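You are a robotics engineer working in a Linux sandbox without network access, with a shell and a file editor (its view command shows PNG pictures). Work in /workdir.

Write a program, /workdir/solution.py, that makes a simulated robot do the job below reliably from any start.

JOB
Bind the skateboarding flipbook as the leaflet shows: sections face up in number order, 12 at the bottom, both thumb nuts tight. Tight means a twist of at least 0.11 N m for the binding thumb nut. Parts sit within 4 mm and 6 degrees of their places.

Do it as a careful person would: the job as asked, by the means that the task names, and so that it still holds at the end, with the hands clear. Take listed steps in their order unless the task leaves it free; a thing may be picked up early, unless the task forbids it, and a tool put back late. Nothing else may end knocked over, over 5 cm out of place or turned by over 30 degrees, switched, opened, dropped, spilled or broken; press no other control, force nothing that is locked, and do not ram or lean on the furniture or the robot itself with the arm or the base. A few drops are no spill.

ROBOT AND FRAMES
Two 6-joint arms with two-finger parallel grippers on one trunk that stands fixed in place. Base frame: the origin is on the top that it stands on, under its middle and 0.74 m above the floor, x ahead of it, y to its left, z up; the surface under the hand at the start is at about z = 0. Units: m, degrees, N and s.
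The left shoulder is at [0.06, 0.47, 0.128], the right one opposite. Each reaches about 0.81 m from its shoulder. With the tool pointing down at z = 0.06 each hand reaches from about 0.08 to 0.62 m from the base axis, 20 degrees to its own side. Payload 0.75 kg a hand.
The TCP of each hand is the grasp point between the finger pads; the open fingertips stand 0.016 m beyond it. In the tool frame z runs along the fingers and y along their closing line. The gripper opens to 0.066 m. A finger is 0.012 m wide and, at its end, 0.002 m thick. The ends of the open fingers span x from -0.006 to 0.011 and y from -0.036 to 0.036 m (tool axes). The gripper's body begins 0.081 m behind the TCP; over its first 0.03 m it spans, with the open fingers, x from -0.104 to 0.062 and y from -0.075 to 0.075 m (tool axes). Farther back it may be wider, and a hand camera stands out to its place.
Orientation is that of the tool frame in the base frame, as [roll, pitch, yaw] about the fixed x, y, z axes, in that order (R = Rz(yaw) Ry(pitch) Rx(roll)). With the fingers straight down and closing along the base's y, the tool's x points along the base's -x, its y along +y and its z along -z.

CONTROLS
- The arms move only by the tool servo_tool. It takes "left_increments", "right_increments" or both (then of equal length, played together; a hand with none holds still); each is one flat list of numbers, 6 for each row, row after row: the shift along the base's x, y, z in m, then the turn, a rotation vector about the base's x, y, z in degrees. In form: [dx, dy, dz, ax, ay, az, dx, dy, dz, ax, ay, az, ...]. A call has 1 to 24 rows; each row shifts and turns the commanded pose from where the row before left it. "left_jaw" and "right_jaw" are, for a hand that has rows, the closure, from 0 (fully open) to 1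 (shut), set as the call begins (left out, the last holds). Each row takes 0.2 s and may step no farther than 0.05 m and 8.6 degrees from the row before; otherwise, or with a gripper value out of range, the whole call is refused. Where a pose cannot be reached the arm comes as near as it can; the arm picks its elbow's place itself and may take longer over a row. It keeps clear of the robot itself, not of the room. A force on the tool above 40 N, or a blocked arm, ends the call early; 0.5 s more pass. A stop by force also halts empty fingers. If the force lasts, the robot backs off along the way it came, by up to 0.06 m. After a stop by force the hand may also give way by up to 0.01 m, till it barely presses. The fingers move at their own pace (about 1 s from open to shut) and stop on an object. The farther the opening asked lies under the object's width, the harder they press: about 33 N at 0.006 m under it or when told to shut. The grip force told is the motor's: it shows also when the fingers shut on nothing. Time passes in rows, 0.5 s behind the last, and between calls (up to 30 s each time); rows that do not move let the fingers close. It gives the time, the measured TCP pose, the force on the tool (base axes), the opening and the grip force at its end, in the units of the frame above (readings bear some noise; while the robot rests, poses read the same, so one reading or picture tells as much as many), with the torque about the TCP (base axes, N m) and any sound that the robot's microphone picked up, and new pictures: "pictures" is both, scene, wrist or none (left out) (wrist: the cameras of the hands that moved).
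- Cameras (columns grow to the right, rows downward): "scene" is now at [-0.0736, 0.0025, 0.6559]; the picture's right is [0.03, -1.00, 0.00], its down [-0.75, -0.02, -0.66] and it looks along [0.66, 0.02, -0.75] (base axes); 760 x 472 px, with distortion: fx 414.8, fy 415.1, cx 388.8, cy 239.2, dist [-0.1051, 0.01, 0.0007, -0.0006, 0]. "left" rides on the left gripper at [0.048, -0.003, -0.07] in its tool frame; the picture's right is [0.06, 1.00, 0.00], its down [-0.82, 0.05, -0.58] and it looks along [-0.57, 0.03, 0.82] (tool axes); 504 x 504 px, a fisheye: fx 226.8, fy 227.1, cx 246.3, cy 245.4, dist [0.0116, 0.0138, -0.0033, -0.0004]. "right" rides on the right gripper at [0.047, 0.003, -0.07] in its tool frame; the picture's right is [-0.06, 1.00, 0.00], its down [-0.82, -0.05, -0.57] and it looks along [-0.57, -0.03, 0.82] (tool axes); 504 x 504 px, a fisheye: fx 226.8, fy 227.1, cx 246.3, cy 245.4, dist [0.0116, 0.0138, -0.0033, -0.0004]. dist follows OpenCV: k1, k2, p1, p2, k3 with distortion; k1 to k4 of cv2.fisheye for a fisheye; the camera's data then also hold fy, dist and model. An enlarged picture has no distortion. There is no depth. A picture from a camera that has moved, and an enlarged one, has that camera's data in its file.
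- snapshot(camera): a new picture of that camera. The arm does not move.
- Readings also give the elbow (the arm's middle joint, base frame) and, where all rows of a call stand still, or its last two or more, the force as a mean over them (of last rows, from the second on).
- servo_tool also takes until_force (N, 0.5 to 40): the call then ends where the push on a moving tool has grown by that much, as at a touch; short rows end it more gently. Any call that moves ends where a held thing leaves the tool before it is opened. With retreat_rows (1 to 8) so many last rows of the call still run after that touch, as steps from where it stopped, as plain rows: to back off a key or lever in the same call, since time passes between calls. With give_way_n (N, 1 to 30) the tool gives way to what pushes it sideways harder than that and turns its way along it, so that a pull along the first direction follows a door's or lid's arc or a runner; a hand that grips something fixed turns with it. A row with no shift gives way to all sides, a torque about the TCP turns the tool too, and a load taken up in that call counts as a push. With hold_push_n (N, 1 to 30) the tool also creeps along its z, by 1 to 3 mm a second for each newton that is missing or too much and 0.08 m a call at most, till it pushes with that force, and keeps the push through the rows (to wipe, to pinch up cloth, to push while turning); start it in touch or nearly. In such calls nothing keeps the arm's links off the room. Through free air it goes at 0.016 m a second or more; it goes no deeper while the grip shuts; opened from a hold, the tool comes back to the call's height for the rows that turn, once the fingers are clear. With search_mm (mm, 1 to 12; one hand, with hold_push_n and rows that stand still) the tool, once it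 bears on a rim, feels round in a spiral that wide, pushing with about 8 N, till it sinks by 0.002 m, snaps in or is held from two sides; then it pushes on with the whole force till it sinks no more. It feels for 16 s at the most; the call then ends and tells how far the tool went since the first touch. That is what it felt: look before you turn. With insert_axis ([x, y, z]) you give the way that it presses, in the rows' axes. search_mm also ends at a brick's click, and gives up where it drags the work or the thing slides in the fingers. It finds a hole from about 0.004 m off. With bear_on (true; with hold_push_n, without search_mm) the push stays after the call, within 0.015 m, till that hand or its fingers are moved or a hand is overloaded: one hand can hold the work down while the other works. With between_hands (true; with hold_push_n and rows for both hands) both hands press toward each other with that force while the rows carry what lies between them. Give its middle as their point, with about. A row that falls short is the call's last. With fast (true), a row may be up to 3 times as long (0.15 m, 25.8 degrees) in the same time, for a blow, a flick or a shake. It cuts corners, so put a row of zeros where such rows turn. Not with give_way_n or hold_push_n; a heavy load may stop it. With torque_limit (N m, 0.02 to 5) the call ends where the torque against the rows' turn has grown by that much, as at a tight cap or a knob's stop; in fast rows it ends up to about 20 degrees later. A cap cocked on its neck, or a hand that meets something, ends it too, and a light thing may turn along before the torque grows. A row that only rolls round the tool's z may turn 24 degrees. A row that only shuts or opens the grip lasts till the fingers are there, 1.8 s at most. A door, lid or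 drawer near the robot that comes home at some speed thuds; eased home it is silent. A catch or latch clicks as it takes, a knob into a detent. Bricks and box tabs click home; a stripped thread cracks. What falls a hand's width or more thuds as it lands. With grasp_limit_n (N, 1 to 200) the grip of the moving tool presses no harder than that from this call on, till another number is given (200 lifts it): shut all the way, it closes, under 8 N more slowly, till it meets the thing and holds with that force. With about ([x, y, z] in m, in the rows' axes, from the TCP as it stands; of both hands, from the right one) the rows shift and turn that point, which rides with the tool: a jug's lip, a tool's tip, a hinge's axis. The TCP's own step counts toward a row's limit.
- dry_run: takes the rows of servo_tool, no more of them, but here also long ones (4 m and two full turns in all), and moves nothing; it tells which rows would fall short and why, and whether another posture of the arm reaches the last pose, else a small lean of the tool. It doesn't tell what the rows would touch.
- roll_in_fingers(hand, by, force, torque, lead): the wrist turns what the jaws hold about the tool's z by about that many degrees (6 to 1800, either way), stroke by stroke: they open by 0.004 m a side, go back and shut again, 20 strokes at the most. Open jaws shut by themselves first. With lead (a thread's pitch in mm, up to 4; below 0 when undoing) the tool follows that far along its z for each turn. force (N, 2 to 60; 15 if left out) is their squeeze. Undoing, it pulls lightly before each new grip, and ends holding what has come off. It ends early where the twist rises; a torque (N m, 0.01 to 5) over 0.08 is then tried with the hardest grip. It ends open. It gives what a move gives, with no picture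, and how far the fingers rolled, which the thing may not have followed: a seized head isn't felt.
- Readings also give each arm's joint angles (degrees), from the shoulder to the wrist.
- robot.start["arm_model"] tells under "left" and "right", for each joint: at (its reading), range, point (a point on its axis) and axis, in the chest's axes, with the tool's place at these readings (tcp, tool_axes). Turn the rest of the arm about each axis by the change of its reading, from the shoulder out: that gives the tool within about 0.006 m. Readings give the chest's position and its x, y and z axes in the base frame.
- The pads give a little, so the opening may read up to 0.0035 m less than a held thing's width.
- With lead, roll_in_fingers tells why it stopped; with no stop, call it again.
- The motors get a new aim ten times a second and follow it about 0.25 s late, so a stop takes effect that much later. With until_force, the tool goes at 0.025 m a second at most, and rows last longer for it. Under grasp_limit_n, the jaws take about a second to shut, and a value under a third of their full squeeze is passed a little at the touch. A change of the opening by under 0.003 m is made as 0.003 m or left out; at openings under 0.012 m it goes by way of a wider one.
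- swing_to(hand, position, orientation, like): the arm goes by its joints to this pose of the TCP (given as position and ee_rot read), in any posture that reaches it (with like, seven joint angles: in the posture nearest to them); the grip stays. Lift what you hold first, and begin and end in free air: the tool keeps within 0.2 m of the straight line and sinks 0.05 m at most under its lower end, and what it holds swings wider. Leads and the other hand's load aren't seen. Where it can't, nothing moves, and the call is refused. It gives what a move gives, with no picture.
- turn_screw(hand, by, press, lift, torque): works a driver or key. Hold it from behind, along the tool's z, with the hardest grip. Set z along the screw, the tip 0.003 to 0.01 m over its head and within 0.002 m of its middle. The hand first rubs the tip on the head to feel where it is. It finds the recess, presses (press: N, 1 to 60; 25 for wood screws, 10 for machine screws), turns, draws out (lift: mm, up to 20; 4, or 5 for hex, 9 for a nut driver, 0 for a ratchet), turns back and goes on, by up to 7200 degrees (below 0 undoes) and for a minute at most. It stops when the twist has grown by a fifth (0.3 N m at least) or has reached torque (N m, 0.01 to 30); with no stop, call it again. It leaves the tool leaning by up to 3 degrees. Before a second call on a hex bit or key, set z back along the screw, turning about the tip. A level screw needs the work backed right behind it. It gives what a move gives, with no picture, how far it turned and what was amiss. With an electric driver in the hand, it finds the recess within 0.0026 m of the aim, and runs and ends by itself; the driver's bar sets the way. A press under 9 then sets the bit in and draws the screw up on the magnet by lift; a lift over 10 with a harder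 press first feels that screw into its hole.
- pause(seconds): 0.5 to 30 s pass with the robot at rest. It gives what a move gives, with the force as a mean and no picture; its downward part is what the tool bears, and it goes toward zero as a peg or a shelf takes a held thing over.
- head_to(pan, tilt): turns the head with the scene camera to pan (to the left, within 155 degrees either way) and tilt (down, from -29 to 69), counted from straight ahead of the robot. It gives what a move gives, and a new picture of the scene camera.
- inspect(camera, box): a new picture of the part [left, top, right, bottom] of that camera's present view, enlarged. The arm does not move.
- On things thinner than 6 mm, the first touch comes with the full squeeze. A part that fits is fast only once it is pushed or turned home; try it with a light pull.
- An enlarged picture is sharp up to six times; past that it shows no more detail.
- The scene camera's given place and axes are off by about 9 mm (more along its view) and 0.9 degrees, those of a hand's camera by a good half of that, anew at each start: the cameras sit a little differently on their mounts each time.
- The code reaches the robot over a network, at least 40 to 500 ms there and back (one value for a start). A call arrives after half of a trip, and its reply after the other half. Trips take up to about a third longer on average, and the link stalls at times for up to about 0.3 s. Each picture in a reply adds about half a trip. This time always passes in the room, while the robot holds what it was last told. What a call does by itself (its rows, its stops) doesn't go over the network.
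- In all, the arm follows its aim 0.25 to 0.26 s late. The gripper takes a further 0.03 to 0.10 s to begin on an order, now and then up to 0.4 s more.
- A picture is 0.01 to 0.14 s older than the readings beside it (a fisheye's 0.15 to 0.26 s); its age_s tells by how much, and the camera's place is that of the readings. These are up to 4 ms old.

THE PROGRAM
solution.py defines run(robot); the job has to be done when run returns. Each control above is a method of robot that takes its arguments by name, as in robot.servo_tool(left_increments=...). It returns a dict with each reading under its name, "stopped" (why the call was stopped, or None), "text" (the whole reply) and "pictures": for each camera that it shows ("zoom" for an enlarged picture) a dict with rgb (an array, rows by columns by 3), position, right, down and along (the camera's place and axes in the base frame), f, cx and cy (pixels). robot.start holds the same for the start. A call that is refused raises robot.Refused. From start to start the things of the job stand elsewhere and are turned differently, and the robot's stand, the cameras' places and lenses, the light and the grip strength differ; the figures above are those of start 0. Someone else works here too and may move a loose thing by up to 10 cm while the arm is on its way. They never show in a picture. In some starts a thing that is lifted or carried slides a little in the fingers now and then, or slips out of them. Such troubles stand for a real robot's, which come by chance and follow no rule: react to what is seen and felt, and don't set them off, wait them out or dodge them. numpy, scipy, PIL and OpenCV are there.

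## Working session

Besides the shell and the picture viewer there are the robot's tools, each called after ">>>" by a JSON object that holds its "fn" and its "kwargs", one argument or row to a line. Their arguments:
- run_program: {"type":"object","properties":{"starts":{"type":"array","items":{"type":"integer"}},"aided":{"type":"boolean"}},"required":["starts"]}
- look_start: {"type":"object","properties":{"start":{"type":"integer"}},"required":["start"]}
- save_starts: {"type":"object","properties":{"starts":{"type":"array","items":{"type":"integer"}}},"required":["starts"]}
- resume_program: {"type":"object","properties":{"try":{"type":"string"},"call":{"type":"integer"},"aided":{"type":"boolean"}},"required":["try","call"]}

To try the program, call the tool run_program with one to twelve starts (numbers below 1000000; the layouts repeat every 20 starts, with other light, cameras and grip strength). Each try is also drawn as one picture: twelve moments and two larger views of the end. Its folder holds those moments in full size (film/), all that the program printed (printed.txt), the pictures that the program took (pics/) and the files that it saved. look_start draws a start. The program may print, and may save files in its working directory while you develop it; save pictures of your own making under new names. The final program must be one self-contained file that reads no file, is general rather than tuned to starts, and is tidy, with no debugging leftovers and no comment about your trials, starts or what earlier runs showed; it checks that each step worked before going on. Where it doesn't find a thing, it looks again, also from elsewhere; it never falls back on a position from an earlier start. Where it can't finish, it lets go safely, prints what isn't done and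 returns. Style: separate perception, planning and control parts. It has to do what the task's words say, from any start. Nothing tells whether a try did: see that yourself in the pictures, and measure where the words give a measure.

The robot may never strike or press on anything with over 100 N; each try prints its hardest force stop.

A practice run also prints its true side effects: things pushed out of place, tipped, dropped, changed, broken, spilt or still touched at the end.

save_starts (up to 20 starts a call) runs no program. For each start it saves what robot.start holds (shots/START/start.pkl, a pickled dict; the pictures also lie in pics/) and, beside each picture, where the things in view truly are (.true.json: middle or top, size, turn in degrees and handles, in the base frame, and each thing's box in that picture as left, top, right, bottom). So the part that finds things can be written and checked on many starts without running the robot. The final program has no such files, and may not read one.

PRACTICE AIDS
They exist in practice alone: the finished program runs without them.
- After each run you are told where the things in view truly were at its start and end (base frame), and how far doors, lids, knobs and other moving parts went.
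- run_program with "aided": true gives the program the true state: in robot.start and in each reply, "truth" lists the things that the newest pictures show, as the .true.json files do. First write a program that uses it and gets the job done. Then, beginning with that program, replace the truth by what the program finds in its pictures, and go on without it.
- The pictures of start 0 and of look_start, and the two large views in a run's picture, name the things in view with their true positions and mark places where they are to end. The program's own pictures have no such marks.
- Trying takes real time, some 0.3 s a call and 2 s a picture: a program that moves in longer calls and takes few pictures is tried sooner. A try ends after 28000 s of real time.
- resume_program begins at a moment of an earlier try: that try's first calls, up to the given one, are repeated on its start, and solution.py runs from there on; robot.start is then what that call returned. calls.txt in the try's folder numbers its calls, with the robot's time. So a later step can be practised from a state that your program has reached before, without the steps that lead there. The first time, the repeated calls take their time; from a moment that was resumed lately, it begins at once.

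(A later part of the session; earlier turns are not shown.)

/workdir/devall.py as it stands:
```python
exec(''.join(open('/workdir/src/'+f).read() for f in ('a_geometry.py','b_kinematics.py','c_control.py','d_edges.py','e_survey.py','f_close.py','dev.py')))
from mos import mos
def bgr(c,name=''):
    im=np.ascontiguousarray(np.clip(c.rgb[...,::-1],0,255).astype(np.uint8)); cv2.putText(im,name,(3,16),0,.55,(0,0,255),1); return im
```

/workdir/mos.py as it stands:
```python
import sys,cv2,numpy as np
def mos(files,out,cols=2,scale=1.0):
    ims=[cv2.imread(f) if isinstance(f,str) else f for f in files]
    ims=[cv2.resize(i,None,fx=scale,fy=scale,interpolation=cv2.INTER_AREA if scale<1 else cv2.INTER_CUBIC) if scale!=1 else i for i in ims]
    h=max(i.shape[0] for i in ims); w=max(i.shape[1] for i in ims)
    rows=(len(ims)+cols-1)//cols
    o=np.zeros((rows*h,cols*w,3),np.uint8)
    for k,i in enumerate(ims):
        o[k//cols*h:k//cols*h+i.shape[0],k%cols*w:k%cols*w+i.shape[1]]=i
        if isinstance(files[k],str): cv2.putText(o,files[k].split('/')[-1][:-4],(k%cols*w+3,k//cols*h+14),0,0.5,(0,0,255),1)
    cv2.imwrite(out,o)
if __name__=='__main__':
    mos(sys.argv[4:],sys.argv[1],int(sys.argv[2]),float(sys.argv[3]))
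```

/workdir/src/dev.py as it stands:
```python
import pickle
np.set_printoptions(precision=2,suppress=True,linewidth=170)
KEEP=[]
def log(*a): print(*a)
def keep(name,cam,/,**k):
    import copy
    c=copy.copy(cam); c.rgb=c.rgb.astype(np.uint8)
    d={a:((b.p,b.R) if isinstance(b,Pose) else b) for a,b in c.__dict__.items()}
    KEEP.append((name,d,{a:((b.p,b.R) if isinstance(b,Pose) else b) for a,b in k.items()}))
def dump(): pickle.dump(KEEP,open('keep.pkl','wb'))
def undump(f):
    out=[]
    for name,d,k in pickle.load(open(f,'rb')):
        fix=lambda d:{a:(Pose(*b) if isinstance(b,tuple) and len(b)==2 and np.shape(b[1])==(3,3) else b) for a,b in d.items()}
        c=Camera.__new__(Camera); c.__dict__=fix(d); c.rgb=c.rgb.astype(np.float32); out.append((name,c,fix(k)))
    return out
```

>>> {"fn": "run_program", "kwargs": {
  "starts": [0,1,2,3],
  "aided": true
}}

```text
start 0: the program ran to its end; ended at 740 s after 549 calls; force stops 0; side effects: flip front is still touched; picture: runs/012_start0/film.png
truly, at the start (base frame, m): card section one middle [0.385, -0.22, 0.018], turned -90.0 degrees; card section two middle [0.275, 0.12, 0.018], turned -90.0 degrees; card section three middle [0.495, -0.355, 0.018], turned -90.0 degrees; card section four middle [0.385, 0.255, 0.018], turned -90.0 degrees; card section five middle [0.495, 0.255, 0.018], turned -90.0 degrees; card section six middle [0.275, -0.355, 0.018], turned -90.0 degrees; card section seven middle [0.275, 0.255, 0.018], turned -90.0 degrees; card section eight middle [0.495, -0.22, 0.018], turned -90.0 degrees; card section nine middle [0.385, 0.12, 0.018], turned -90.0 degrees; card section ten middle [0.495, 0.12, 0.018], turned -90.0 degrees; card section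 eleven middle [0.275, -0.22, 0.018], turned -90.0 degrees; card section twelve middle [0.385, -0.355, 0.018], turned -90.0 degrees; front cover middle [0.495, -0.05, 0.018], turned -90.0 degrees; spine bar middle [0.41, 0.005, 0.019], turned -90.0 degrees; binding thumb nut middle [0.419, -0.07, 0.016], turned -164.0 degrees; binding thumb nut middle [0.344, -0.142, 0.016], turned -50.0 degrees
truly, at the end (base frame, m): card section one middle [0.314, -0.047, 0.059], turned -101.0 degrees; card section two middle [0.313, -0.047, 0.057], turned -102.0 degrees; card section three middle [0.312, -0.047, 0.054], turned -102.0 degrees; card section four middle [0.312, -0.047, 0.052], turned -102.0 degrees; card section five middle [0.311, -0.046, 0.05], turned -102.0 degrees; card section six middle [0.312, -0.046, 0.047], turned -102.0 degrees; card section seven middle [0.311, -0.046, 0.045], turned -102.0 degrees; card section eight middle [0.31, -0.046, 0.042], turned -102.0 degrees; card section nine middle [0.31, -0.045, 0.04], turned -102.0 degrees; card section ten middle [0.31, -0.045, 0.037], turned -102.0 degrees; card section eleven middle [0.31, -0.045, 0.035], turned -102.0 degrees; card section twelve middle [0.309, -0.045, 0.032], turned -102.0 degrees; front cover middle [0.314, -0.047, 0.061], turned -101.0 degrees; spine bar middle [0.41, 0.005, 0.019], turned -90.0 degrees; binding thumb nut middle [0.419, -0.07, 0.016], turned -164.0 degrees; binding thumb nut middle [0.344, -0.142, 0.016], turned -50.0 degrees
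3]
STOPPED 532 stopped in row 2 (right hand): the held thing left the tool; the commanded pose is now the measured one
MOVED 532 card section one [0.312, -0.06, 0.066] [0.311, -0.05, 0.056] -92.0 2
MOVED 532 card section two [0.311, -0.059, 0.064] [0.311, -0.05, 0.054] -93.0 2
MOVED 532 card section three [0.311, -0.058, 0.062] [0.311, -0.05, 0.051] -93.0 2
MOVED 532 card section four [0.311, -0.058, 0.059] [0.31, -0.05, 0.049] -93.0 2
MOVED 532 card section five [0.31, -0.057, 0.057] [0.31, -0.05, 0.046] -93.0 2
MOVED 532 card section six [0.311, -0.056, 0.054] [0.31, -0.05, 0.044] -93.0 2
MOVED 532 card section seven [0.31, -0.056, 0.052] [0.31, -0.05, 0.041] -93.0 2
MOVED 532 card section eight [0.31, -0.055, 0.05] [0.31, -0.049, 0.039] -93.0 2
MOVED 532 card section nine [0.31, -0.054, 0.047] [0.31, -0.049, 0.036] -93.0 2
MOVED 532 card section ten [0.311, -0.054, 0.045] [0.31, -0.049, 0.034] -93.0 2
MOVED 532 card section eleven [0.311, -0.053, 0.042] [0.31, -0.049, 0.031] -93.0 2
MOVED 532 card section twelve [0.311, -0.052, 0.04] [0.31, -0.049, 0.029] -93.0 2
MOVED 533 card section one [0.311, -0.05, 0.056] [0.314, -0.048, 0.059] -108.0 9
MOVED 533 card section two [0.311, -0.05, 0.054] [0.312, -0.047, 0.057] -109.0 9
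MOVED 533 card section three [0.311, -0.05, 0.051] [0.312, -0.047, 0.054] -109.0 9
MOVED 533 card section four [0.31, -0.05, 0.049] [0.312, -0.047, 0.052] -109.0 9
MOVED 533 card section five [0.31, -0.05, 0.046] [0.311, -0.047, 0.049] -109.0 9
MOVED 533 card section six [0.31, -0.05, 0.044] [0.311, -0.047, 0.047] -109.0 9
MOVED 533 card section seven [0.31, -0.05, 0.041] [0.31, -0.046, 0.045] -109.0 9
MOVED 533 card section eight [0.31, -0.049, 0.039] [0.31, -0.046, 0.042] -109.0 9
MOVED 533 card section nine [0.31, -0.049, 0.036] [0.31, -0.046, 0.04] -109.0 9
MOVED 533 card section ten [0.31, -0.049, 0.034] [0.31, -0.046, 0.037] -109.0 9
MOVED 533 card section eleven [0.31, -0.049, 0.031] [0.309, -0.045, 0.035] -109.0 9
MOVED 533 card section twelve [0.31, -0.049, 0.029] [0.309, -0.045, 0.032] -109.0 9
MOVED 534 card section one [0.314, -0.048, 0.059] [0.312, -0.047, 0.061] -108.0 5
MOVED 534 card section three [0.312, -0.047, 0.054] [0.31, -0.046, 0.056] -109.0 5
MOVED 534 card section five [0.311, -0.047, 0.049] [0.309, -0.046, 0.051] -109.0 5
on False [ -1.71  -3.89 -12.16] [ -2.26  -3.05 -18.57  -1.5    0.35   1.42] [4.0, 2.5, 27.9]
  held 0.0 [ 0.  0. -0.  0. -0.  0.]
LOST 0.0 ([0.314, -0.047, 0.061], -101.0, 8, [0.054, 0.068])

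start 1: the program ran to its end; ended at 125 s after 92 calls; force stops 0; side effects: flip section is still touched; picture: runs/012_start1/film.png
truly, at the start (base frame, m): card section one middle [0.385, -0.22, 0.018], turned -90.0 degrees; card section two middle [0.275, 0.12, 0.018], turned -90.0 degrees; card section three middle [0.495, -0.355, 0.018], turned -90.0 degrees; card section four middle [0.385, 0.255, 0.018], turned -90.0 degrees; card section five middle [0.495, 0.255, 0.018], turned -90.0 degrees; card section six middle [0.275, -0.355, 0.018], turned -90.0 degrees; card section seven middle [0.275, 0.255, 0.018], turned -90.0 degrees; card section eight middle [0.495, -0.22, 0.018], turned -90.0 degrees; card section nine middle [0.385, 0.12, 0.018], turned -90.0 degrees; card section ten middle [0.495, 0.12, 0.018], turned -90.0 degrees; card section eleven middle [0.275, -0.22, 0.018], turned -90.0 degrees; card section twelve middle [0.385, -0.355, 0.018], turned -90.0 degrees; front cover middle [0.495, -0.05, 0.018], turned -90.0 degrees; spine bar middle [0.41, 0.005, 0.019], turned -90.0 degrees; binding thumb nut middle [0.387, -0.041, 0.016], turned 140.0 degrees; binding thumb nut middle [0.37, -0.137, 0.016], turned 107.0 degrees
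truly, at the end (base frame, m): card section one middle [0.385, -0.22, 0.018], turned -90.0 degrees; card section two middle [0.275, 0.12, 0.018], turned -90.0 degrees; card section three middle [0.495, -0.355, 0.018], turned -90.0 degrees; card section four middle [0.385, 0.255, 0.018], turned -90.0 degrees; card section five middle [0.495, 0.255, 0.018], turned -90.0 degrees; card section six middle [0.275, -0.355, 0.018], turned -90.0 degrees; card section seven middle [0.275, 0.255, 0.018], turned -90.0 degrees; card section eight middle [0.495, -0.22, 0.018], turned -90.0 degrees; card section nine middle [0.385, 0.12, 0.018], turned -90.0 degrees; card section ten middle [0.495, 0.12, 0.018], turned -90.0 degrees; card section eleven middle [0.311, -0.065, 0.072], turned -89.0 degrees; card section twelve middle [0.311, -0.054, 0.045], turned -90.0 degrees; front cover middle [0.495, -0.05, 0.018], turned -90.0 degrees; spine bar middle [0.41, 0.005, 0.019], turned -90.0 degrees; binding thumb nut middle [0.387, -0.041, 0.016], turned 140.0 degrees; binding thumb nut middle [0.37, -0.137, 0.016], turned 107.0 degrees
numbers 12 0.8378635
front cover [ 0.49 -0.    0.02] 0.9625875940285935 0.7678571428571429
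spine bar [0.41 0.01 0.02] 0.8826804845371722 0.6964285714285714
jig [ 0.31 -0.05  0.02] 0.0 [array([ 0.38, -0.04,  0.02]), array([ 0.37, -0.13,  0.02])]
  camera 6 0.92
  camera 6 0.97
  camera 6 0.88
  camera 6 0.94
  camera 6 0.92
  camera 8 0.89
  camera 9 0.94
  arm [-1.41 -0.26  0.14  2.04  0.98 -2.35 -3.18  1.22 -1.19  0.4   0.04 -0.04  0.03  0.03  0.24  0.    0.06] rms 0.5825187390872534
  posts 0.14 1.0
posts left [ 0.51  0.57 -2.   -0.   -0.    0.26]
  camera 6 0.83
  camera 6 0.92
  camera 6 0.9
  camera 6 0.9
  camera 6 0.85
  camera 8 0.81
  camera 9 0.87
  arm [ 0.77 -0.27  0.53  0.96  0.01  2.51 10.4   0.17  0.78  0.02  0.17 -0.09  0.15  0.08  0.05  0.37  0.04] rms 0.5940326900364064
  posts 0.17 1.0
posts right [ 0.97  0.78 -2.8   0.    0.    0.33]
== card section twelve right 51 64.9
  lying 1.0
card [-0.56 -0.34 -0.18  0.    0.   -0.05] (np.int64(12), np.float32(0.88))
down [ 0.46  0.34  0.46  1.42 -0.34  0.57]
grip 0.0557 12.7
  held 0.95 [ 0.38 -0.42  0.25 -0.34 -0.28 -0.82]
  posts 0.17 1.0
posts [ 0.09 -0.01  0.68  0.   -0.   -0.21] [309.56  -4.23  65.88]
on True [-0.25  0.13 -0.23] [ 0.64  0.18  0.53  0.4  -0.46  0.22] [-0.1, -0.5, 2.7]
  held 0.72 [ 0.57  0.52 -1.17  0.37 -0.22 -0.03]
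  posts 0.26 1.0
sunk [3.25 3.82] [-0.11  0.07  1.48  0.54 -0.87 -0.06] ([0.309, -0.05, 0.063], -90.0, 1, [0.061, 0.065])
low 0.03288494642350456 [1.5, 1.7, 3.7]
done ([0.31, -0.05, 0.026], -90.0, 0, [0.025, 0.028])
== card section eleven right 72 96.0
  lying 1.0
card [-0.28 -1.01 -0.22  0.    0.    0.02] (np.int64(11), np.float32(0.95))
down [-0.37  0.85  0.05  1.    0.33  0.49]
grip 0.0557 12.7
  held 0.8 [ 0.16 -0.53 -0.34 -1.06 -0.15 -0.58]
  posts 0.19 1.0
posts [-0.87 -0.42 -0.79  0.    0.   -0.04] [308.69  -4.65  65.09]
on True [-0.29  0.18 -0.01] [-0.53  0.07 -1.04 -0.04 -0.16  0.46] [0.9, 1.2, 3.3]
  held 0.6 [2.17 1.6  0.6  9.13 0.65 3.4 ]
  posts 0.26 0.9
sunk [-0.16  6.22] [-1.3  -2.42  1.59 -0.75 -9.94  0.36] ([0.309, -0.05, 0.063], -90.0, 1, [0.061, 0.065])
RETRY
MOVED 89 card section twelve [0.31, -0.05, 0.026] [0.309, -0.054, 0.046] -89.0 21
  held 0.35 [-2.71  0.45  1.89 -6.92  0.35 -0.31]
LOST 0.0554 ([0.311, -0.065, 0.072], -89.0, 25, [0.046, 0.098])

start 2: the program ran to its end; ended at 835 s after 588 calls; force stops 0; side effects: flip section is still touched; flip section is still touched; picture: runs/012_start2/film.png
truly, at the start (base frame, m): card section one middle [0.385, -0.17, 0.018], turned -90.0 degrees; card section two middle [0.275, 0.17, 0.018], turned -90.0 degrees; card section three middle [0.495, -0.305, 0.018], turned -90.0 degrees; card section four middle [0.385, 0.305, 0.018], turned -90.0 degrees; card section five middle [0.495, 0.305, 0.018], turned -90.0 degrees; card section six middle [0.275, -0.305, 0.018], turned -90.0 degrees; card section seven middle [0.275, 0.305, 0.018], turned -90.0 degrees; card section eight middle [0.495, -0.17, 0.018], turned -90.0 degrees; card section nine middle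 [0.385, 0.17, 0.018], turned -90.0 degrees; card section ten middle [0.495, 0.17, 0.018], turned -90.0 degrees; card section eleven middle [0.275, -0.17, 0.018], turned -90.0 degrees; card section twelve middle [0.385, -0.305, 0.018], turned -90.0 degrees; front cover middle [0.495, 0.0, 0.018], turned -90.0 degrees; spine bar middle [0.41, 0.055, 0.019], turned -90.0 degrees; binding thumb nut middle [0.378, 0.017, 0.016], turned 121.0 degrees; binding thumb nut middle [0.372, -0.022, 0.016], turned 47.0 degrees
truly, at the end (base frame, m): card section one middle [0.312, 0.001, 0.072], turned -89.0 degrees; card section two middle [0.309, 0.0, 0.054], turned -90.0 degrees; card section three middle [0.309, 0.0, 0.051], turned -90.0 degrees; card section four middle [0.31, 0.0, 0.049], turned -90.0 degrees; card section five middle [0.309, 0.0, 0.046], turned -90.0 degrees; card section six middle [0.309, 0.0, 0.044], turned -89.0 degrees; card section eight middle [0.309, 0.0, 0.039], turned -90.0 degrees; card section nine middle [0.326, -0.004, 0.036], turned -67.0 degrees; card section ten middle [0.312, -0.014, 0.035], turned -88.0 degrees; card section eleven middle [0.294, -0.004, 0.031], turned -110.0 degrees; front cover middle [0.495, 0.0, 0.018], turned -90.0 degrees; spine bar middle [0.41, 0.055, 0.019], turned -90.0 degrees; binding thumb nut middle [0.378, 0.017, 0.016], turned 121.0 degrees; binding thumb nut middle [0.372, -0.022, 0.016], turned 47.0 degrees; back cover middle [0.309, 0.0, 0.044], turned -90.0 degrees; flipbook project board middle [0.385, 0.0, 0.015], turned -90.0 degrees
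 0.29 -0.03 -0.   -0.19  0.38  0.06]
  posts 0.23 1.0
sunk [4.45 4.63] [-0.05 -0.09  2.06 -0.11 -0.28  0.33] ([0.31, 0.0, 0.063], -90.0, 1, [0.061, 0.065])
low 0.05015944991498722 [2.0, 2.1, 2.7]
done ([0.309, 0.0, 0.051], -90.0, 2, [0.048, 0.054])
== card section two left 430 565.1
  lying 1.0
card [-0.2  -0.34 -0.68  0.    0.   -0.03] (np.int64(2), np.float32(0.95))
down [ 0.26 -0.06 -0.57 -0.53 -0.08 -0.26]
grip 0.0556 12.8
  held 0.77 [0.11 0.4  0.15 1.1  0.24 0.22]
  posts 0.22 1.0
posts [ 0.04  0.45 -0.12  0.    0.    0.19] [315.48  48.5   66.21]
on True [-0.08  0.    0.35] [ 0.3   0.32 -0.13 -0.32 -0.13 -0.37] [1.2, -0.4, 3.3]
  held 0.81 [-0.08 -0.11  0.04 -0.51  0.19 -0.23]
  posts 0.25 0.95
sunk [3.69 4.15] [ 0.43  0.38  0.94 -0.08 -0.7  -0.22] ([0.31, 0.0, 0.064], -89.0, 1, [0.062, 0.066])
low 0.052777648821263845 [1.1, -1.9, 3.0]
done ([0.31, 0.0, 0.053], -89.0, 2, [0.05, 0.056])
== card section one right 452 606.1
  lying 1.0
card [-0.44 -0.22 -0.08  0.    0.   -0.06] (np.int64(1), np.float32(0.95))
down [ 0.61  0.37 -0.08  0.5  -0.25  0.34]
grip 0.0556 12.3
  held 0.83 [ 0.54  0.19  0.04 -0.64 -0.27  0.2 ]
  posts 0.13 0.79
posts [ 1.18  0.14 -8.63  0.    0.    2.44] [315.81  48.01  57.23]
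on True [ 0.42 -0.25  0.83] [ 0.58 -1.52 -4.73 -0.48 -0.14  0.33] [1.4, 2.2, 10.0]
  held 0.68 [-0.21  1.65 -1.88 -6.23  0.26 -1.5 ]
sunk [ 0.1  -3.94] None ([0.312, 0.001, 0.068], -88.0, 1, [0.065, 0.07])
RETRY
  held 0.72 [ 0.1  -0.59 -0.63 -3.28 -0.5  -1.24]
  posts 0.15 0.81
posts [-0.7  -0.28  0.9   0.    0.   -1.26] [315.11  47.72  58.12]
on False [-0.62 -0.99 -3.19] [ -0.9   -1.34 -10.21  -0.84  -0.25   0.68] [1.4, -1.8, 26.1]
  held 0.75 [ 0.37 -0.37 -0.75 -3.09 -0.36 -0.85]
sunk [-6.12 -7.99] None ([0.311, 0.001, 0.071], -89.0, 10, [0.063, 0.079])
RETRY
  held 0.75 [ 0.03 -0.18 -0.49 -1.32 -0.35 -0.44]
  posts 0.13 0.81
posts [-0.59  0.26  0.36  0.   -0.    0.07] [314.52  47.98  58.48]
on False [-2.2  -0.68 -5.57] [ -2.2   -0.78 -12.37  -1.13   0.28   0.34] [6.3, -3.8, 34.2]
  held 0.77 [ 0.12 -0.03  0.02 -0.3   0.11 -0.06]
sunk [-8.31 -8.69] None ([0.313, 0.001, 0.072], -89.0, 15, [0.061, 0.083])
RETRY
  held 0.76 [ 0.08 -0.15 -0.55 -0.15  0.65 -0.24]
  posts 0.11 0.79
posts [-0.13  0.02  0.34  0.   -0.   -0.09] [314.39  48.    58.83]
on False [-1.78 -0.88 -5.93] [ -1.77  -1.   -12.84  -1.43   0.57   0.29] [3.0, -5.5, 30.0]
  held 0.75 [0.03 0.05 0.28 0.56 0.12 0.22]
sunk [-8.75 -8.73] None ([0.312, 0.001, 0.072], -89.0, 15, [0.061, 0.083])
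RETRY

start 3: the program ran to its end; ended at 94 s after 80 calls; force stops 0; side effects: flip section is still touched; picture: runs/012_start3/film.png
truly, at the start (base frame, m): card section one middle [0.385, -0.22, 0.018], turned -90.0 degrees; card section two middle [0.275, 0.12, 0.018], turned -90.0 degrees; card section three middle [0.495, -0.355, 0.018], turned -90.0 degrees; card section four middle [0.385, 0.255, 0.018], turned -90.0 degrees; card section five middle [0.495, 0.255, 0.018], turned -90.0 degrees; card section six middle [0.275, -0.355, 0.018], turned -90.0 degrees; card section seven middle [0.275, 0.255, 0.018], turned -90.0 degrees; card section eight middle [0.495, -0.22, 0.018], turned -90.0 degrees; card section nine middle [0.385, 0.12, 0.018], turned -90.0 degrees; card section ten middle [0.495, 0.12, 0.018], turned -90.0 degrees; card section eleven middle [0.275, -0.22, 0.018], turned -90.0 degrees; card section twelve middle [0.385, -0.355, 0.018], turned -90.0 degrees; front cover middle [0.495, -0.05, 0.018], turned -90.0 degrees; spine bar middle [0.41, 0.005, 0.019], turned -90.0 degrees; binding thumb nut middle [0.41, -0.055, 0.016], turned -90.0 degrees; binding thumb nut middle [0.366, -0.075, 0.016], turned -30.0 degrees
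truly, at the end (base frame, m): card section one middle [0.385, -0.22, 0.018], turned -90.0 degrees; card section two middle [0.275, 0.12, 0.018], turned -90.0 degrees; card section three middle [0.495, -0.355, 0.018], turned -90.0 degrees; card section four middle [0.385, 0.255, 0.018], turned -90.0 degrees; card section five middle [0.495, 0.255, 0.018], turned -90.0 degrees; card section six middle [0.275, -0.355, 0.018], turned -90.0 degrees; card section seven middle [0.275, 0.255, 0.018], turned -90.0 degrees; card section eight middle [0.495, -0.22, 0.018], turned -90.0 degrees; card section nine middle [0.385, 0.12, 0.018], turned -90.0 degrees; card section ten middle [0.495, 0.12, 0.018], turned -90.0 degrees; card section eleven middle [0.275, -0.22, 0.018], turned -90.0 degrees; card section twelve middle [0.312, -0.044, 0.052], turned -91.0 degrees; front cover middle [0.495, -0.05, 0.018], turned -90.0 degrees; spine bar middle [0.41, 0.005, 0.019], turned -90.0 degrees; binding thumb nut middle [0.41, -0.055, 0.016], turned -90.0 degrees; binding thumb nut middle [0.366, -0.075, 0.016], turned -30.0 degrees
numbers 12 0.822216
front cover [0.5  0.02 0.02] 1.340176025747594 1.0
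spine bar [0.41 0.03 0.02] 1.057271665607842 0.7142857142857143
jig [ 0.31 -0.03  0.02] 1.1232986450195312 [array([ 0.41, -0.03,  0.02]), array([ 0.37, -0.05,  0.02])]
  camera 6 0.85
  camera 6 0.97
  camera 6 1.0
  camera 6 0.98
  camera 6 0.88
  camera 8 0.86
  camera 9 0.9
  arm [-2.48 -1.17  0.31  3.74 -0.89 -2.03 -7.38 14.3  -2.57 -0.14  0.81 -0.02  0.05  0.    0.38 -0.31  0.04] rms 0.6203544753702959
  posts 0.15 0.93
posts left [ 2.09  0.48 -1.21 -0.   -0.    0.15]
  camera 6 0.93
  camera 6 0.98
  camera 6 0.98
  camera 6 0.98
  camera 6 0.92
  camera 8 0.89
  camera 9 1.0
  arm [ 0.89  1.05  0.57  1.7  -1.49 -0.65 14.   10.69  1.91  0.26 -1.01  0.02  0.25  0.02  0.14  0.09 -0.06] rms 0.7086019826511745
  posts 0.16 1.0
posts right [ 0.94  0.38 -4.84  0.    0.   -0.06]
== card section twelve right 51 55.4
  lying 1.0
card [-0.66  0.5   0.35  0.    0.    0.1 ] (np.int64(12), np.float32(0.87))
down [ 2.03  0.19 -1.17  0.97 -0.48  0.36]
grip 0.0557 12.7
  held 0.91 [-1.18 -2.41  0.33 -0.05 -0.29 -1.51]
  posts 0.08 0.79
posts [ 1.08  0.25 -5.38  0.   -0.    2.65] [315.52  11.28  57.78]
on True [-0.22  0.27 -0.6 ] [-0.69 -1.27 -6.   -0.6   0.1   0.56] [1.0, -1.2, 9.0]
  held 0.43 [-1.11  0.71 -3.87 -1.44 12.51  1.35]
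LOST 0.0551 ([0.312, -0.044, 0.052], -91.0, 28, [0.026, 0.078])
```

```bash
cd /workdir; grep -v MOVED runs/012_start0/printed.txt | grep -v "camera\|lying" | cut -c1-170 | sed -n 1,200p | grep -v "^  posts\|^grip\|^down\|^card" | tail -n 130
```

```text
numbers 12 0.824159
front cover [ 0.49 -0.01  0.02] 0.19746303221474773 1.0
spine bar [0.4  0.   0.02] 0.2581275226685669 0.9464285714285714
jig [ 0.3  -0.05  0.02] 0.0 [array([ 0.41, -0.07,  0.02]), array([ 0.34, -0.15,  0.02])]
  arm [ -0.61   0.8    0.05   2.3   -2.83  -1.37 -17.24  -0.13   0.5   -0.27  -0.68   0.01  -0.05   0.05   0.1   -0.13   0.05] rms 0.9641572330938208
posts left [ 0.51  1.23 -1.28 -0.   -0.    0.09]
  arm [-0.57 -0.03  0.56  3.6  -0.14 -0.73 -1.1  -9.14  1.19  0.57  0.04  0.08  0.17  0.02 -0.01 -0.26 -0.05] rms 0.8270171323904328
posts right [ 0.57  1.96 -1.23  0.   -0.    0.32]
== card section twelve right 51 57.9
  held 0.9 [-0.52  1.55 -0.09 -0.03 -0.2   1.19]
posts [-0.4  -0.13  0.67  0.   -0.   -0.3 ] [302.17 -10.66  67.44]
on True [ 0.31 -0.28  1.02] [ 0.42  0.46 -0.25  0.01 -0.17  0.28] [0.0, -0.5, 2.4]
  held 0.89 [ 0.03  0.03  0.03  0.21 -0.03  0.07]
sunk [3.8  4.06] [ 0.45 -0.31  0.38  0.05 -0.41  0.22] ([0.309, -0.05, 0.064], -90.0, 0, [0.063, 0.066])
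low 0.03155117684214407 [0.8, 1.9, 3.0]
done ([0.31, -0.05, 0.026], -90.0, 0, [0.025, 0.028])
== card section eleven right 76 92.1
  held 0.81 [-0.35 -0.69 -0.48 -0.23  0.04 -0.67]
posts [-0.13 -0.65 -0.37  0.    0.   -0.23] [302.05 -11.32  67.07]
on True [0.45 0.09 1.64] [ 0.11 -0.49 -1.26  0.29 -0.23  0.38] [0.0, -0.4, 3.0]
  held 0.72 [0.84 0.07 0.25 0.64 0.06 0.15]
sunk [2.73 3.29] [ 0.14 -1.27 -0.03  0.19 -0.87  0.4 ] ([0.309, -0.05, 0.065], -91.0, 1, [0.063, 0.067])
low 0.03219323259670754 [1.2, 1.1, 2.9]
done ([0.31, -0.05, 0.029], -90.0, 0, [0.028, 0.03])
== card section ten left 107 34.8
  held 0.86 [ 0.35  1.09  0.12  1.    0.1  -0.46]
posts [-0.91  0.11 -0.7   0.    0.    0.06] [301.6  -11.16  66.02]
on True [ 0.09 -0.52  1.26] [-0.82  0.93 -2.06  0.24  0.07 -0.27] [-0.4, 0.7, 2.3]
  held 0.84 [-0.01 -0.02 -0.11  0.19 -0.11  0.12]
sunk [2.04 1.92] [-0.43  0.64 -1.65  0.14  0.2   0.18] ([0.31, -0.051, 0.066], -90.0, 1, [0.064, 0.067])
RETRY
  held 0.87 [ -1.12  -0.08  -1.57  -4.42 -20.41  -0.88]
on True [ 0.05  0.07 -0.42] [ 0.21 -0.38 -3.5  -0.28 -0.03 -0.63] [-0.9, 3.2, 5.3]
  held 0.61 [ 1.24  0.21 -0.17  2.3  -9.77  0.62]
sunk [ 0.37 -0.94] [ -0.38   6.01   1.04 -10.12   1.58   0.2 ] ([0.311, -0.045, 0.062], -88.0, 10, [0.051, 0.072])
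RETRY
  held 0.84 [-3.8  -0.19 -4.04 -0.73  0.13 -0.84]
posts [ 0.62  1.55 -0.89 -0.    0.    0.61] [302.23  -9.61  65.13]
on True [ 0.48 -0.01  1.07] [ 0.04 -1.17  1.   -0.75 -0.18 -0.29] [-2.7, 1.8, 2.2]
  held 0.83 [ 0.4   0.06  0.38  0.24 -0.06  0.23]
sunk [4.62 4.48] [ 0.2   0.68  2.06 -0.82  0.19 -0.59] ([0.311, -0.049, 0.062], -89.0, 1, [0.06, 0.064])
low 0.033225707407717145 [1.4, -1.3, 3.6]
done ([0.31, -0.05, 0.032], -89.0, 0, [0.03, 0.033])
== card section nine left 173 223.8
  held 0.84 [ 0.58  1.68  0.17  0.92  0.82 -0.94]
posts [-0.61 -0.97  1.6   0.    0.   -0.58] [301.62 -10.57  66.73]
on True [-0.01 -0.37  0.48] [ 0.35 -0.6   0.52 -0.09 -0.22 -0.15] [-1.1, 3.1, 1.7]
  held 0.78 [-0.12  0.12 -0.15  0.86  0.08  0.26]
sunk [4.75 4.31] [ 0.47 -0.44  0.76  0.03  0.67  0.18] ([0.309, -0.049, 0.064], -90.0, 1, [0.062, 0.065])
low 0.036013995431457405 [1.2, -1.6, 2.3]
done ([0.31, -0.049, 0.034], -89.0, 0, [0.033, 0.035])
== card section eight right 206 136.9
  held 0.81 [-0.47  2.56 -0.43 -0.66  0.21  1.41]
posts [-0.25  0.86  0.18  0.    0.    0.16] [301.8  -10.46  67.25]
on True [ 0.23 -0.37  0.03] [ 0.02  0.67 -0.15 -0.13 -0.2   0.46] [0.3, 1.0, 3.5]
  held 0.74 [0.82 0.53 0.27 3.02 0.01 1.19]
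sunk [3.08 5.3 ] [-0.23 -0.54  1.18 -0.11 -3.43  0.68] ([0.309, -0.05, 0.064], -90.0, 0, [0.062, 0.065])
low 0.037651896332626854 [0.7, 0.3, 3.6]
done ([0.31, -0.05, 0.037], -90.0, 0, [0.035, 0.038])
== card section seven left 230 271.2
  held 0.82 [ 0.26  0.35 -0.23  0.96  0.08  0.32]
posts [-0.11 -0.57 -0.27  0.    0.   -0.42] [301.51 -11.14  66.46]
on True [-0.13 -0.25 -1.08] [ 0.3  -0.63  0.25 -0.46 -0.18 -0.16] [-1.7, 2.4, 1.8]
  held 0.84 [-0.18  0.04 -0.13  0.45  0.09  0.14]
sunk [4.55 4.37] [ 0.78 -0.23 -0.93 -0.37  0.27  0.44] ([0.309, -0.049, 0.063], -90.0, 1, [0.061, 0.065])
low 0.04020635455865455 [1.5, 0.0, 3.0]
done ([0.31, -0.049, 0.039], -90.0, 0, [0.038, 0.04])
== card section six right 252 305.1
  held 0.84 [-0.37 -1.79 -0.75 -2.36  0.08 -1.78]
posts [ 1.36 -0.46 -0.3   0.    0.   -0.44] [303.16 -10.92  66.95]
on True [ 0.02  0.36 -0.06] [-0.23 -0.03 -0.46  0.08 -0.04  0.18] [0.9, -0.1, 3.0]
  held 0.69 [ 0.88  0.11  0.54  1.54 -0.06  0.4 ]
sunk [3.32 4.4 ] [-0.28 -1.31  1.12  0.06 -1.68 -0.31] ([0.311, -0.05, 0.064], -90.0, 3, [0.061, 0.067])
low 0.042670373158998465 [-2.1, -3.0, 2.0]
done ([0.31, -0.049, 0.042], -91.0, 0, [0.04, 0.043])
== card section five left 283 337.2
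  held 0.92 [ 0.61 -1.76  0.61 -0.51 -0.05 -0.35]
posts [ 1.13  0.31 -0.4   0.    0.   -0.02] [302.64 -10.83  66.06]
on True [ 0.13 -0.   -0.75] [ 0.38 -0.44 -0.11 -0.24 -0.4  -0.3 ] [1.0, -0.6, 2.4]
  held 0.85 [-0.07  0.16 -0.21  1.31  0.04  0.47]
sunk [4.23 3.61] [ 0.35 -0.03  1.64 -0.23  0.95 -0.18] ([0.31, -0.049, 0.063], -90.0, 0, [0.062, 0.065])
low 0.04502822609176915 [1.5, -1.9, 3.0]
done ([0.31, -0.049, 0.044], -90.0, 0, [0.043, 0.045])
== card section four left 305 409.9
  held 0.85 [ 0.05  1.04 -0.04  0.34  0.16 -0.53]
posts [ 0.06  0.29 -0.27  0.    0.    0.18] [302.71 -10.54  65.79]
on True [0.48 0.09 0.36] [ 0.9  -0.75  0.77 -0.13 -0.15 -0.43] [-3.3, 4.6, -0.5]
  held 0.83 [-0.12  0.06 -0.04  0.37  0.12  0.09]
sunk [4.85 4.75] [ 0.5  -0.39  2.67  0.03  0.16 -0.18] ([0.31, -0.049, 0.063], -90.0, 0, [0.061, 0.064])
low 0.049006448068028174 [1.6, -1.2, 3.8]
done ([0.311, -0.05, 0.047], -90.0, 0, [0.045, 0.048])
== card section three right 327 380.1
  held 0.82 [-0.42 -0.55  0.02 -0.93 -0.21 -0.58]
posts [-0.69  0.36  0.33  0.    0.    0.53] [302.47 -10.56  67.28]
on True [-0.1   0.38 -0.47] [-0.97 -0.42 -2.59  0.09  0.16  0.27] [0.7, -0.3, 4.6]
  held 0.76 [0.64 0.08 0.03 0.19 0.29 0.16]
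sunk [1.36 1.41] [-0.38 -1.04 -1.89 -0.18 -0.07 -0.08] ([0.311, -0.049, 0.066], -90.0, 1, [0.064, 0.068])
RETRY
  held 0.85 [ 0.26  0.11 -0.13  0.88  3.48  1.5 ]
on False [0.96 0.54 1.55] [-0.82 -2.1  -4.19 -0.38  0.24  0.38] [-1.1, -1.3, 9.4]
  held 0.82 [ 0.62  0.   -0.03 -0.02  0.48 -0.24]
sunk [ 0.03 -0.15] [ 0.05 -0.77 -1.22 -0.92  0.27  0.  ] ([0.311, -0.047, 0.067], -90.0, 1, [0.066, 0.069])
RETRY
  held 0.87 [ 0.22  0.04 -0.37  0.15  4.33  0.13]
on True [ 0.33  0.28 -0.74] [ 0.56 -0.27 -0.11 -0.13  0.08  0.33] [1.7, 1.2, 2.7]
  held 0.81 [ 0.   -0.05 -0.05 -0.28  0.29  0.1 ]
sunk [4.19 3.97] [ 0.68 -0.15 -1.35 -0.47  0.33  0.28] ([0.309, -0.049, 0.064], -90.0, 0, [0.062, 0.065])
low 0.04985302864082255 [0.0, 0.9, 3.8]
done ([0.311, -0.049, 0.049], -90.0, 0, [0.048, 0.05])
== card section two left 389 442.1
  held 0.84 [ 0.45 -0.53 -0.41  1.29  1.57  0.94]
posts [ 0.32 -0.11  0.3   0.    0.    0.07] [303.03 -10.65  66.09]
on True [ 0.24  0.06 -0.5 ] [ 0.    0.47 -0.99  0.1  -0.05 -0.27] [1.2, -1.1, 4.0]
  held 0.85 [-0.24 -0.03  0.04 -0.48  0.06 -0.2 ]
sunk [2.99 3.39] [-0.13  0.42  0.01  0.19 -0.62 -0.04] ([0.311, -0.05, 0.065], -90.0, 1, [0.062, 0.067])
low 0.05207610174233675 [2.0, -1.4, 7.5]
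done ([0.309, -0.05, 0.052], -90.0, 0, [0.05, 0.053])
== card section one right 411 524.7
  held 0.82 [-0.18  0.24 -0.13 -0.91 -0.04  0.01]
posts [-0.65 -0.44 -0.55  0.    0.    0.  ] [301.82 -11.    66.73]
on True [ 0.15 -0.34  0.43] [ 0.32 -0.7  -0.65  0.13  0.14  0.43] [1.5, 0.4, 4.0]
  held 0.79 [0.42 0.02 0.06 0.29 0.15 0.08]
sunk [3.4  3.51] [ 0.68 -0.64  1.5  -0.07 -0.17  0.33] ([0.309, -0.049, 0.064], -90.0, 1, [0.062, 0.066])
low 0.05570760382148424 [0.9, -0.2, 5.0]
done ([0.309, -0.049, 0.054], -91.0, 0, [0.053, 0.055])
== front cover right 446 600.6
  held 0.81 [ -0.56  -0.06   1.02   0.86 -12.36   1.07]
posts [ 0.95  0.71  0.68  0.    0.   -0.22] [302.77 -10.3   67.4 ]
```

```bash
cd /workdir; grep "==\|sunk\|done\|MOVED\|RETRY\|STOP\|^posts" runs/012_start2/printed.txt | cut -c1-170 | head -70
```

```text
posts left [ 0.94  0.54 -1.4  -0.   -0.   -0.05]
posts right [ 0.18  0.37 -2.49  0.    0.    0.16]
== card section twelve right 51 60.7
posts [-0.46  0.08  0.9   0.    0.   -0.4 ] [314.97  47.93  66.41]
sunk [1.82 1.72] [ 0.56 -0.55 -2.24 -0.36  0.16  0.22] ([0.309, 0.0, 0.066], -90.0, 0, [0.064, 0.068])
RETRY
sunk [2.96 2.89] [ 0.65 -0.23 -1.14 -0.03  0.11  0.13] ([0.309, 0.0, 0.065], -91.0, 0, [0.064, 0.066])
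done ([0.31, -0.001, 0.026], -91.0, 0, [0.025, 0.028])
== card section eleven right 104 133.3
posts [ 1.07 -0.17 -8.55  0.    0.    2.73] [316.04  47.76  57.86]
sunk [-2.67 -4.15] [-4.77 -1.22 -0.26 -0.44  2.3  -1.47] ([0.311, 0.001, 0.069], -90.0, 4, [0.065, 0.073])
RETRY
posts [-0.08 -0.15  0.27  0.    0.   -0.78] [315.96  47.62  58.13]
sunk [-0.34 -7.57] None ([0.309, 0.002, 0.066], -88.0, 5, [0.06, 0.073])
RETRY
posts [-0.88  2.62  2.05 -0.   -0.   -0.29] [315.09  50.24  60.18]
sunk [-0.15 -0.23] None ([0.309, 0.004, 0.065], -88.0, 5, [0.059, 0.071])
RETRY
MOVED 145 card section twelve [0.309, 0.001, 0.029] [0.309, 0.0, 0.026] -90.0 0
posts [-0.26 -1.23  5.85  0.   -0.   -1.51] [314.82  49.    66.03]
sunk [3.86 2.75] [-0.34  3.84  6.67 -2.12  1.72 -0.83] ([0.307, 0.003, 0.069], -90.0, 1, [0.067, 0.07])
done ([0.308, 0.008, 0.052], -90.0, 26, [0.028, 0.076])
== card section ten left 167 36.9
posts [-2.38  3.64  6.52  0.   -0.    0.07] [313.8   51.66  73.12]
MOVED 182 card section eleven [0.308, 0.008, 0.052] [0.306, 0.004, 0.056] -91.0 19
MOVED 184 card section eleven [0.306, 0.004, 0.057] [0.304, 0.002, 0.057] -94.0 17
MOVED 185 card section eleven [0.304, 0.002, 0.057] [0.299, 0.0, 0.048] -104.0 22
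sunk [3.79 3.73] None ([0.307, 0.003, 0.07], -90.0, 1, [0.069, 0.072])
MOVED 190 card section eleven [0.298, 0.0, 0.049] [0.296, -0.004, 0.031] -110.0 2
done ([0.311, -0.002, 0.052], -88.0, 21, [0.031, 0.073])
== card section nine left 194 262.3
MOVED 219 card section ten [0.311, -0.002, 0.052] [0.312, -0.006, 0.069] -87.0 4
sunk [0.29 3.1 ] [-0.46 -0.03  0.4   4.19 -4.33 -1.87] ([0.308, 0.004, 0.074], -90.0, 0, [0.072, 0.075])
RETRY
MOVED 221 card section ten [0.312, -0.006, 0.069] [0.311, -0.008, 0.051] -89.0 20
sunk [2.7 2.8] [-0.16  0.05  0.49  0.35 -0.16  0.16] ([0.308, 0.003, 0.072], -90.0, 1, [0.071, 0.074])
MOVED 234 card section ten [0.312, -0.008, 0.051] [0.312, -0.013, 0.033] -89.0 2
done ([0.31, 0.007, 0.055], -90.0, 21, [0.036, 0.075])
== card section eight right 239 222.8
posts [ 0.06  3.26  6.89  0.   -0.    0.42] [314.88  52.26  72.92]
MOVED 254 card section nine [0.31, 0.007, 0.056] [0.311, 0.006, 0.059] -88.0 15
MOVED 255 card section nine [0.311, 0.006, 0.059] [0.311, 0.006, 0.055] -88.0 22
MOVED 259 card section nine [0.311, 0.006, 0.056] [0.313, 0.004, 0.055] -89.0 21
MOVED 262 card section nine [0.313, 0.004, 0.055] [0.315, 0.0, 0.056] -84.0 14
sunk [1.5 4.4] None ([0.309, 0.005, 0.072], -90.0, 1, [0.07, 0.074])
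RETRY
MOVED 264 card section nine [0.316, 0.0, 0.057] [0.327, -0.004, 0.035] -68.0 2
posts [ 0.22 -5.13 -7.39  0.   -0.   -0.18] [315.09  47.13  65.53]
sunk [5.06 5.74] [ 0.41  0.2   3.74  0.12 -1.04  0.51] ([0.309, -0.001, 0.062], -90.0, 2, [0.059, 0.065])
done ([0.309, 0.0, 0.038], -91.0, 2, [0.035, 0.041])
== card section seven left 278 327.4
posts [ 2.54 -3.96 -7.14  0.    0.   -0.02] [316.34  47.7   65.98]
sunk [3.84 4.32] [ 0.26  0.39  1.83 -0.15 -0.73  0.02] ([0.31, -0.001, 0.063], -90.0, 2, [0.061, 0.065])
done ([0.311, 0.0, 0.041], -89.0, 2, [0.038, 0.044])
== card section six right 309 383.6
posts [ 0.16  0.    0.51  0.    0.   -0.27] [315.25  47.14  66.04]
sunk [5.07 5.7 ] [ 0.49 -0.09  3.1  -0.13 -0.98  0.92] ([0.309, -0.001, 0.062], -91.0, 1, [0.06, 0.064])
done ([0.31, 0.0, 0.043], -91.0, 2, [0.04, 0.046])
== card section five left 337 429.5
posts [ 0.23  0.43  0.42  0.    0.   -0.31] [316.57  48.13  66.4 ]
sunk [3.39 3.67] [-0.11  0.17  0.39  0.01 -0.44 -0.19] ([0.311, 0.0, 0.064], -90.0, 1, [0.062, 0.066])
done ([0.311, 0.0, 0.046], -89.0, 2, [0.043, 0.049])
== card section four left 368 517.3
posts [-0.2   0.32 -0.35  0.    0.    0.19] [316.37  48.45  66.05]
sunk [1.82 2.2 ] [ 0.44  0.4  -1.45  0.45 -0.59 -0.6 ] ([0.311, 0.0, 0.066], -89.0, 1, [0.064, 0.068])
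RETRY
MOVED 385 card section five [0.311, 0.0, 0.046] [0.312, -0.008, 0.06] -89.0 14
MOVED 385 card section six [0.311, 0.0, 0.043] [0.311, -0.008, 0.057] -91.0 14
MOVED 385 card section seven [0.311, 0.0, 0.04] [0.312, -0.007, 0.055] -89.0 14
MOVED 385 card section eight [0.31, 0.0, 0.038] [0.31, -0.006, 0.052] -92.0 14
```

```bash
cd /workdir; cat > v5.py <<'E'
exec(open('devall.py').read())
sel=[]
def pick(s,n,name,i=0):
    K=[(c,k) for m,c,k in undump(f'runs/012_start{s}/keep.pkl') if m==n and k.get('name','').endswith(name)]
    c,k=K[i]; sel.append(bgr(c,f'{s} {n} {name}'))
pick(3,'beside','twelve'); pick(2,'beside','eleven'); pick(2,'beside','one'); pick(1,'on','eleven'); pick(0,'beside','cover'); pick(0,'on','cover')
mos(sel,'pics/a.png',3,.9)
E
python3 v5.py; grep -v MOVED runs/012_start0/printed.txt | tail -22 | cut -c1-170
```

```text
RETRY
  held 0.93 [ 0.39  0.05 -0.16  0.37  1.29  0.06]
  posts 0.17 0.81
posts [ 0.49 -0.47 -6.38  0.   -0.    3.37] [303.26 -10.76  61.02]
on True [-0.35 -0.34 -1.01] [-0.3  -1.4  -7.7  -0.46 -0.03  0.6 ] [0.9, -2.1, 11.6]
  held 0.81 [  1.45  -0.1   -1.02   0.32 -12.88   0.23]
  posts 0.06 0.52
sunk [-5.42 -5.14] [-0.46 -3.02 -1.57 12.4  -0.12 -2.46] ([0.312, -0.046, 0.076], -88.0, 12, [0.064, 0.088])
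RETRY
  held 0.86 [ 0.33  0.06 -0.26  0.14  0.69  0.46]
  posts 0.16 0.74
posts [-0.02 -1.14 -1.61  0.   -0.   -0.36] [303.24 -11.9   59.41]
on True [ 0.3  -0.36  0.4 ] [ 0.25 -0.43 -6.27 -0.08  0.65  0.63] [-4.0, -8.1, 9.2]
  held 0.8 [-1.07 -0.01  0.04  0.35 -1.88  2.47]
  posts 0.09 0.95
sunk [-1.82 -0.97] [-0.03 -0.33  3.23  1.81 -1.29 -0.68] ([0.31, -0.049, 0.063], -89.0, 1, [0.061, 0.066])
RETRY
  held 0.57 [-0.09  1.53 -1.8   6.76  1.67  6.93]
STOPPED 532 stopped in row 2 (right hand): the held thing left the tool; the commanded pose is now the measured one
on False [ -1.71  -3.89 -12.16] [ -2.26  -3.05 -18.57  -1.5    0.35   1.42] [4.0, 2.5, 27.9]
  held 0.0 [ 0.  0. -0.  0. -0.  0.]
LOST 0.0 ([0.314, -0.047, 0.061], -101.0, 8, [0.054, 0.068])
```

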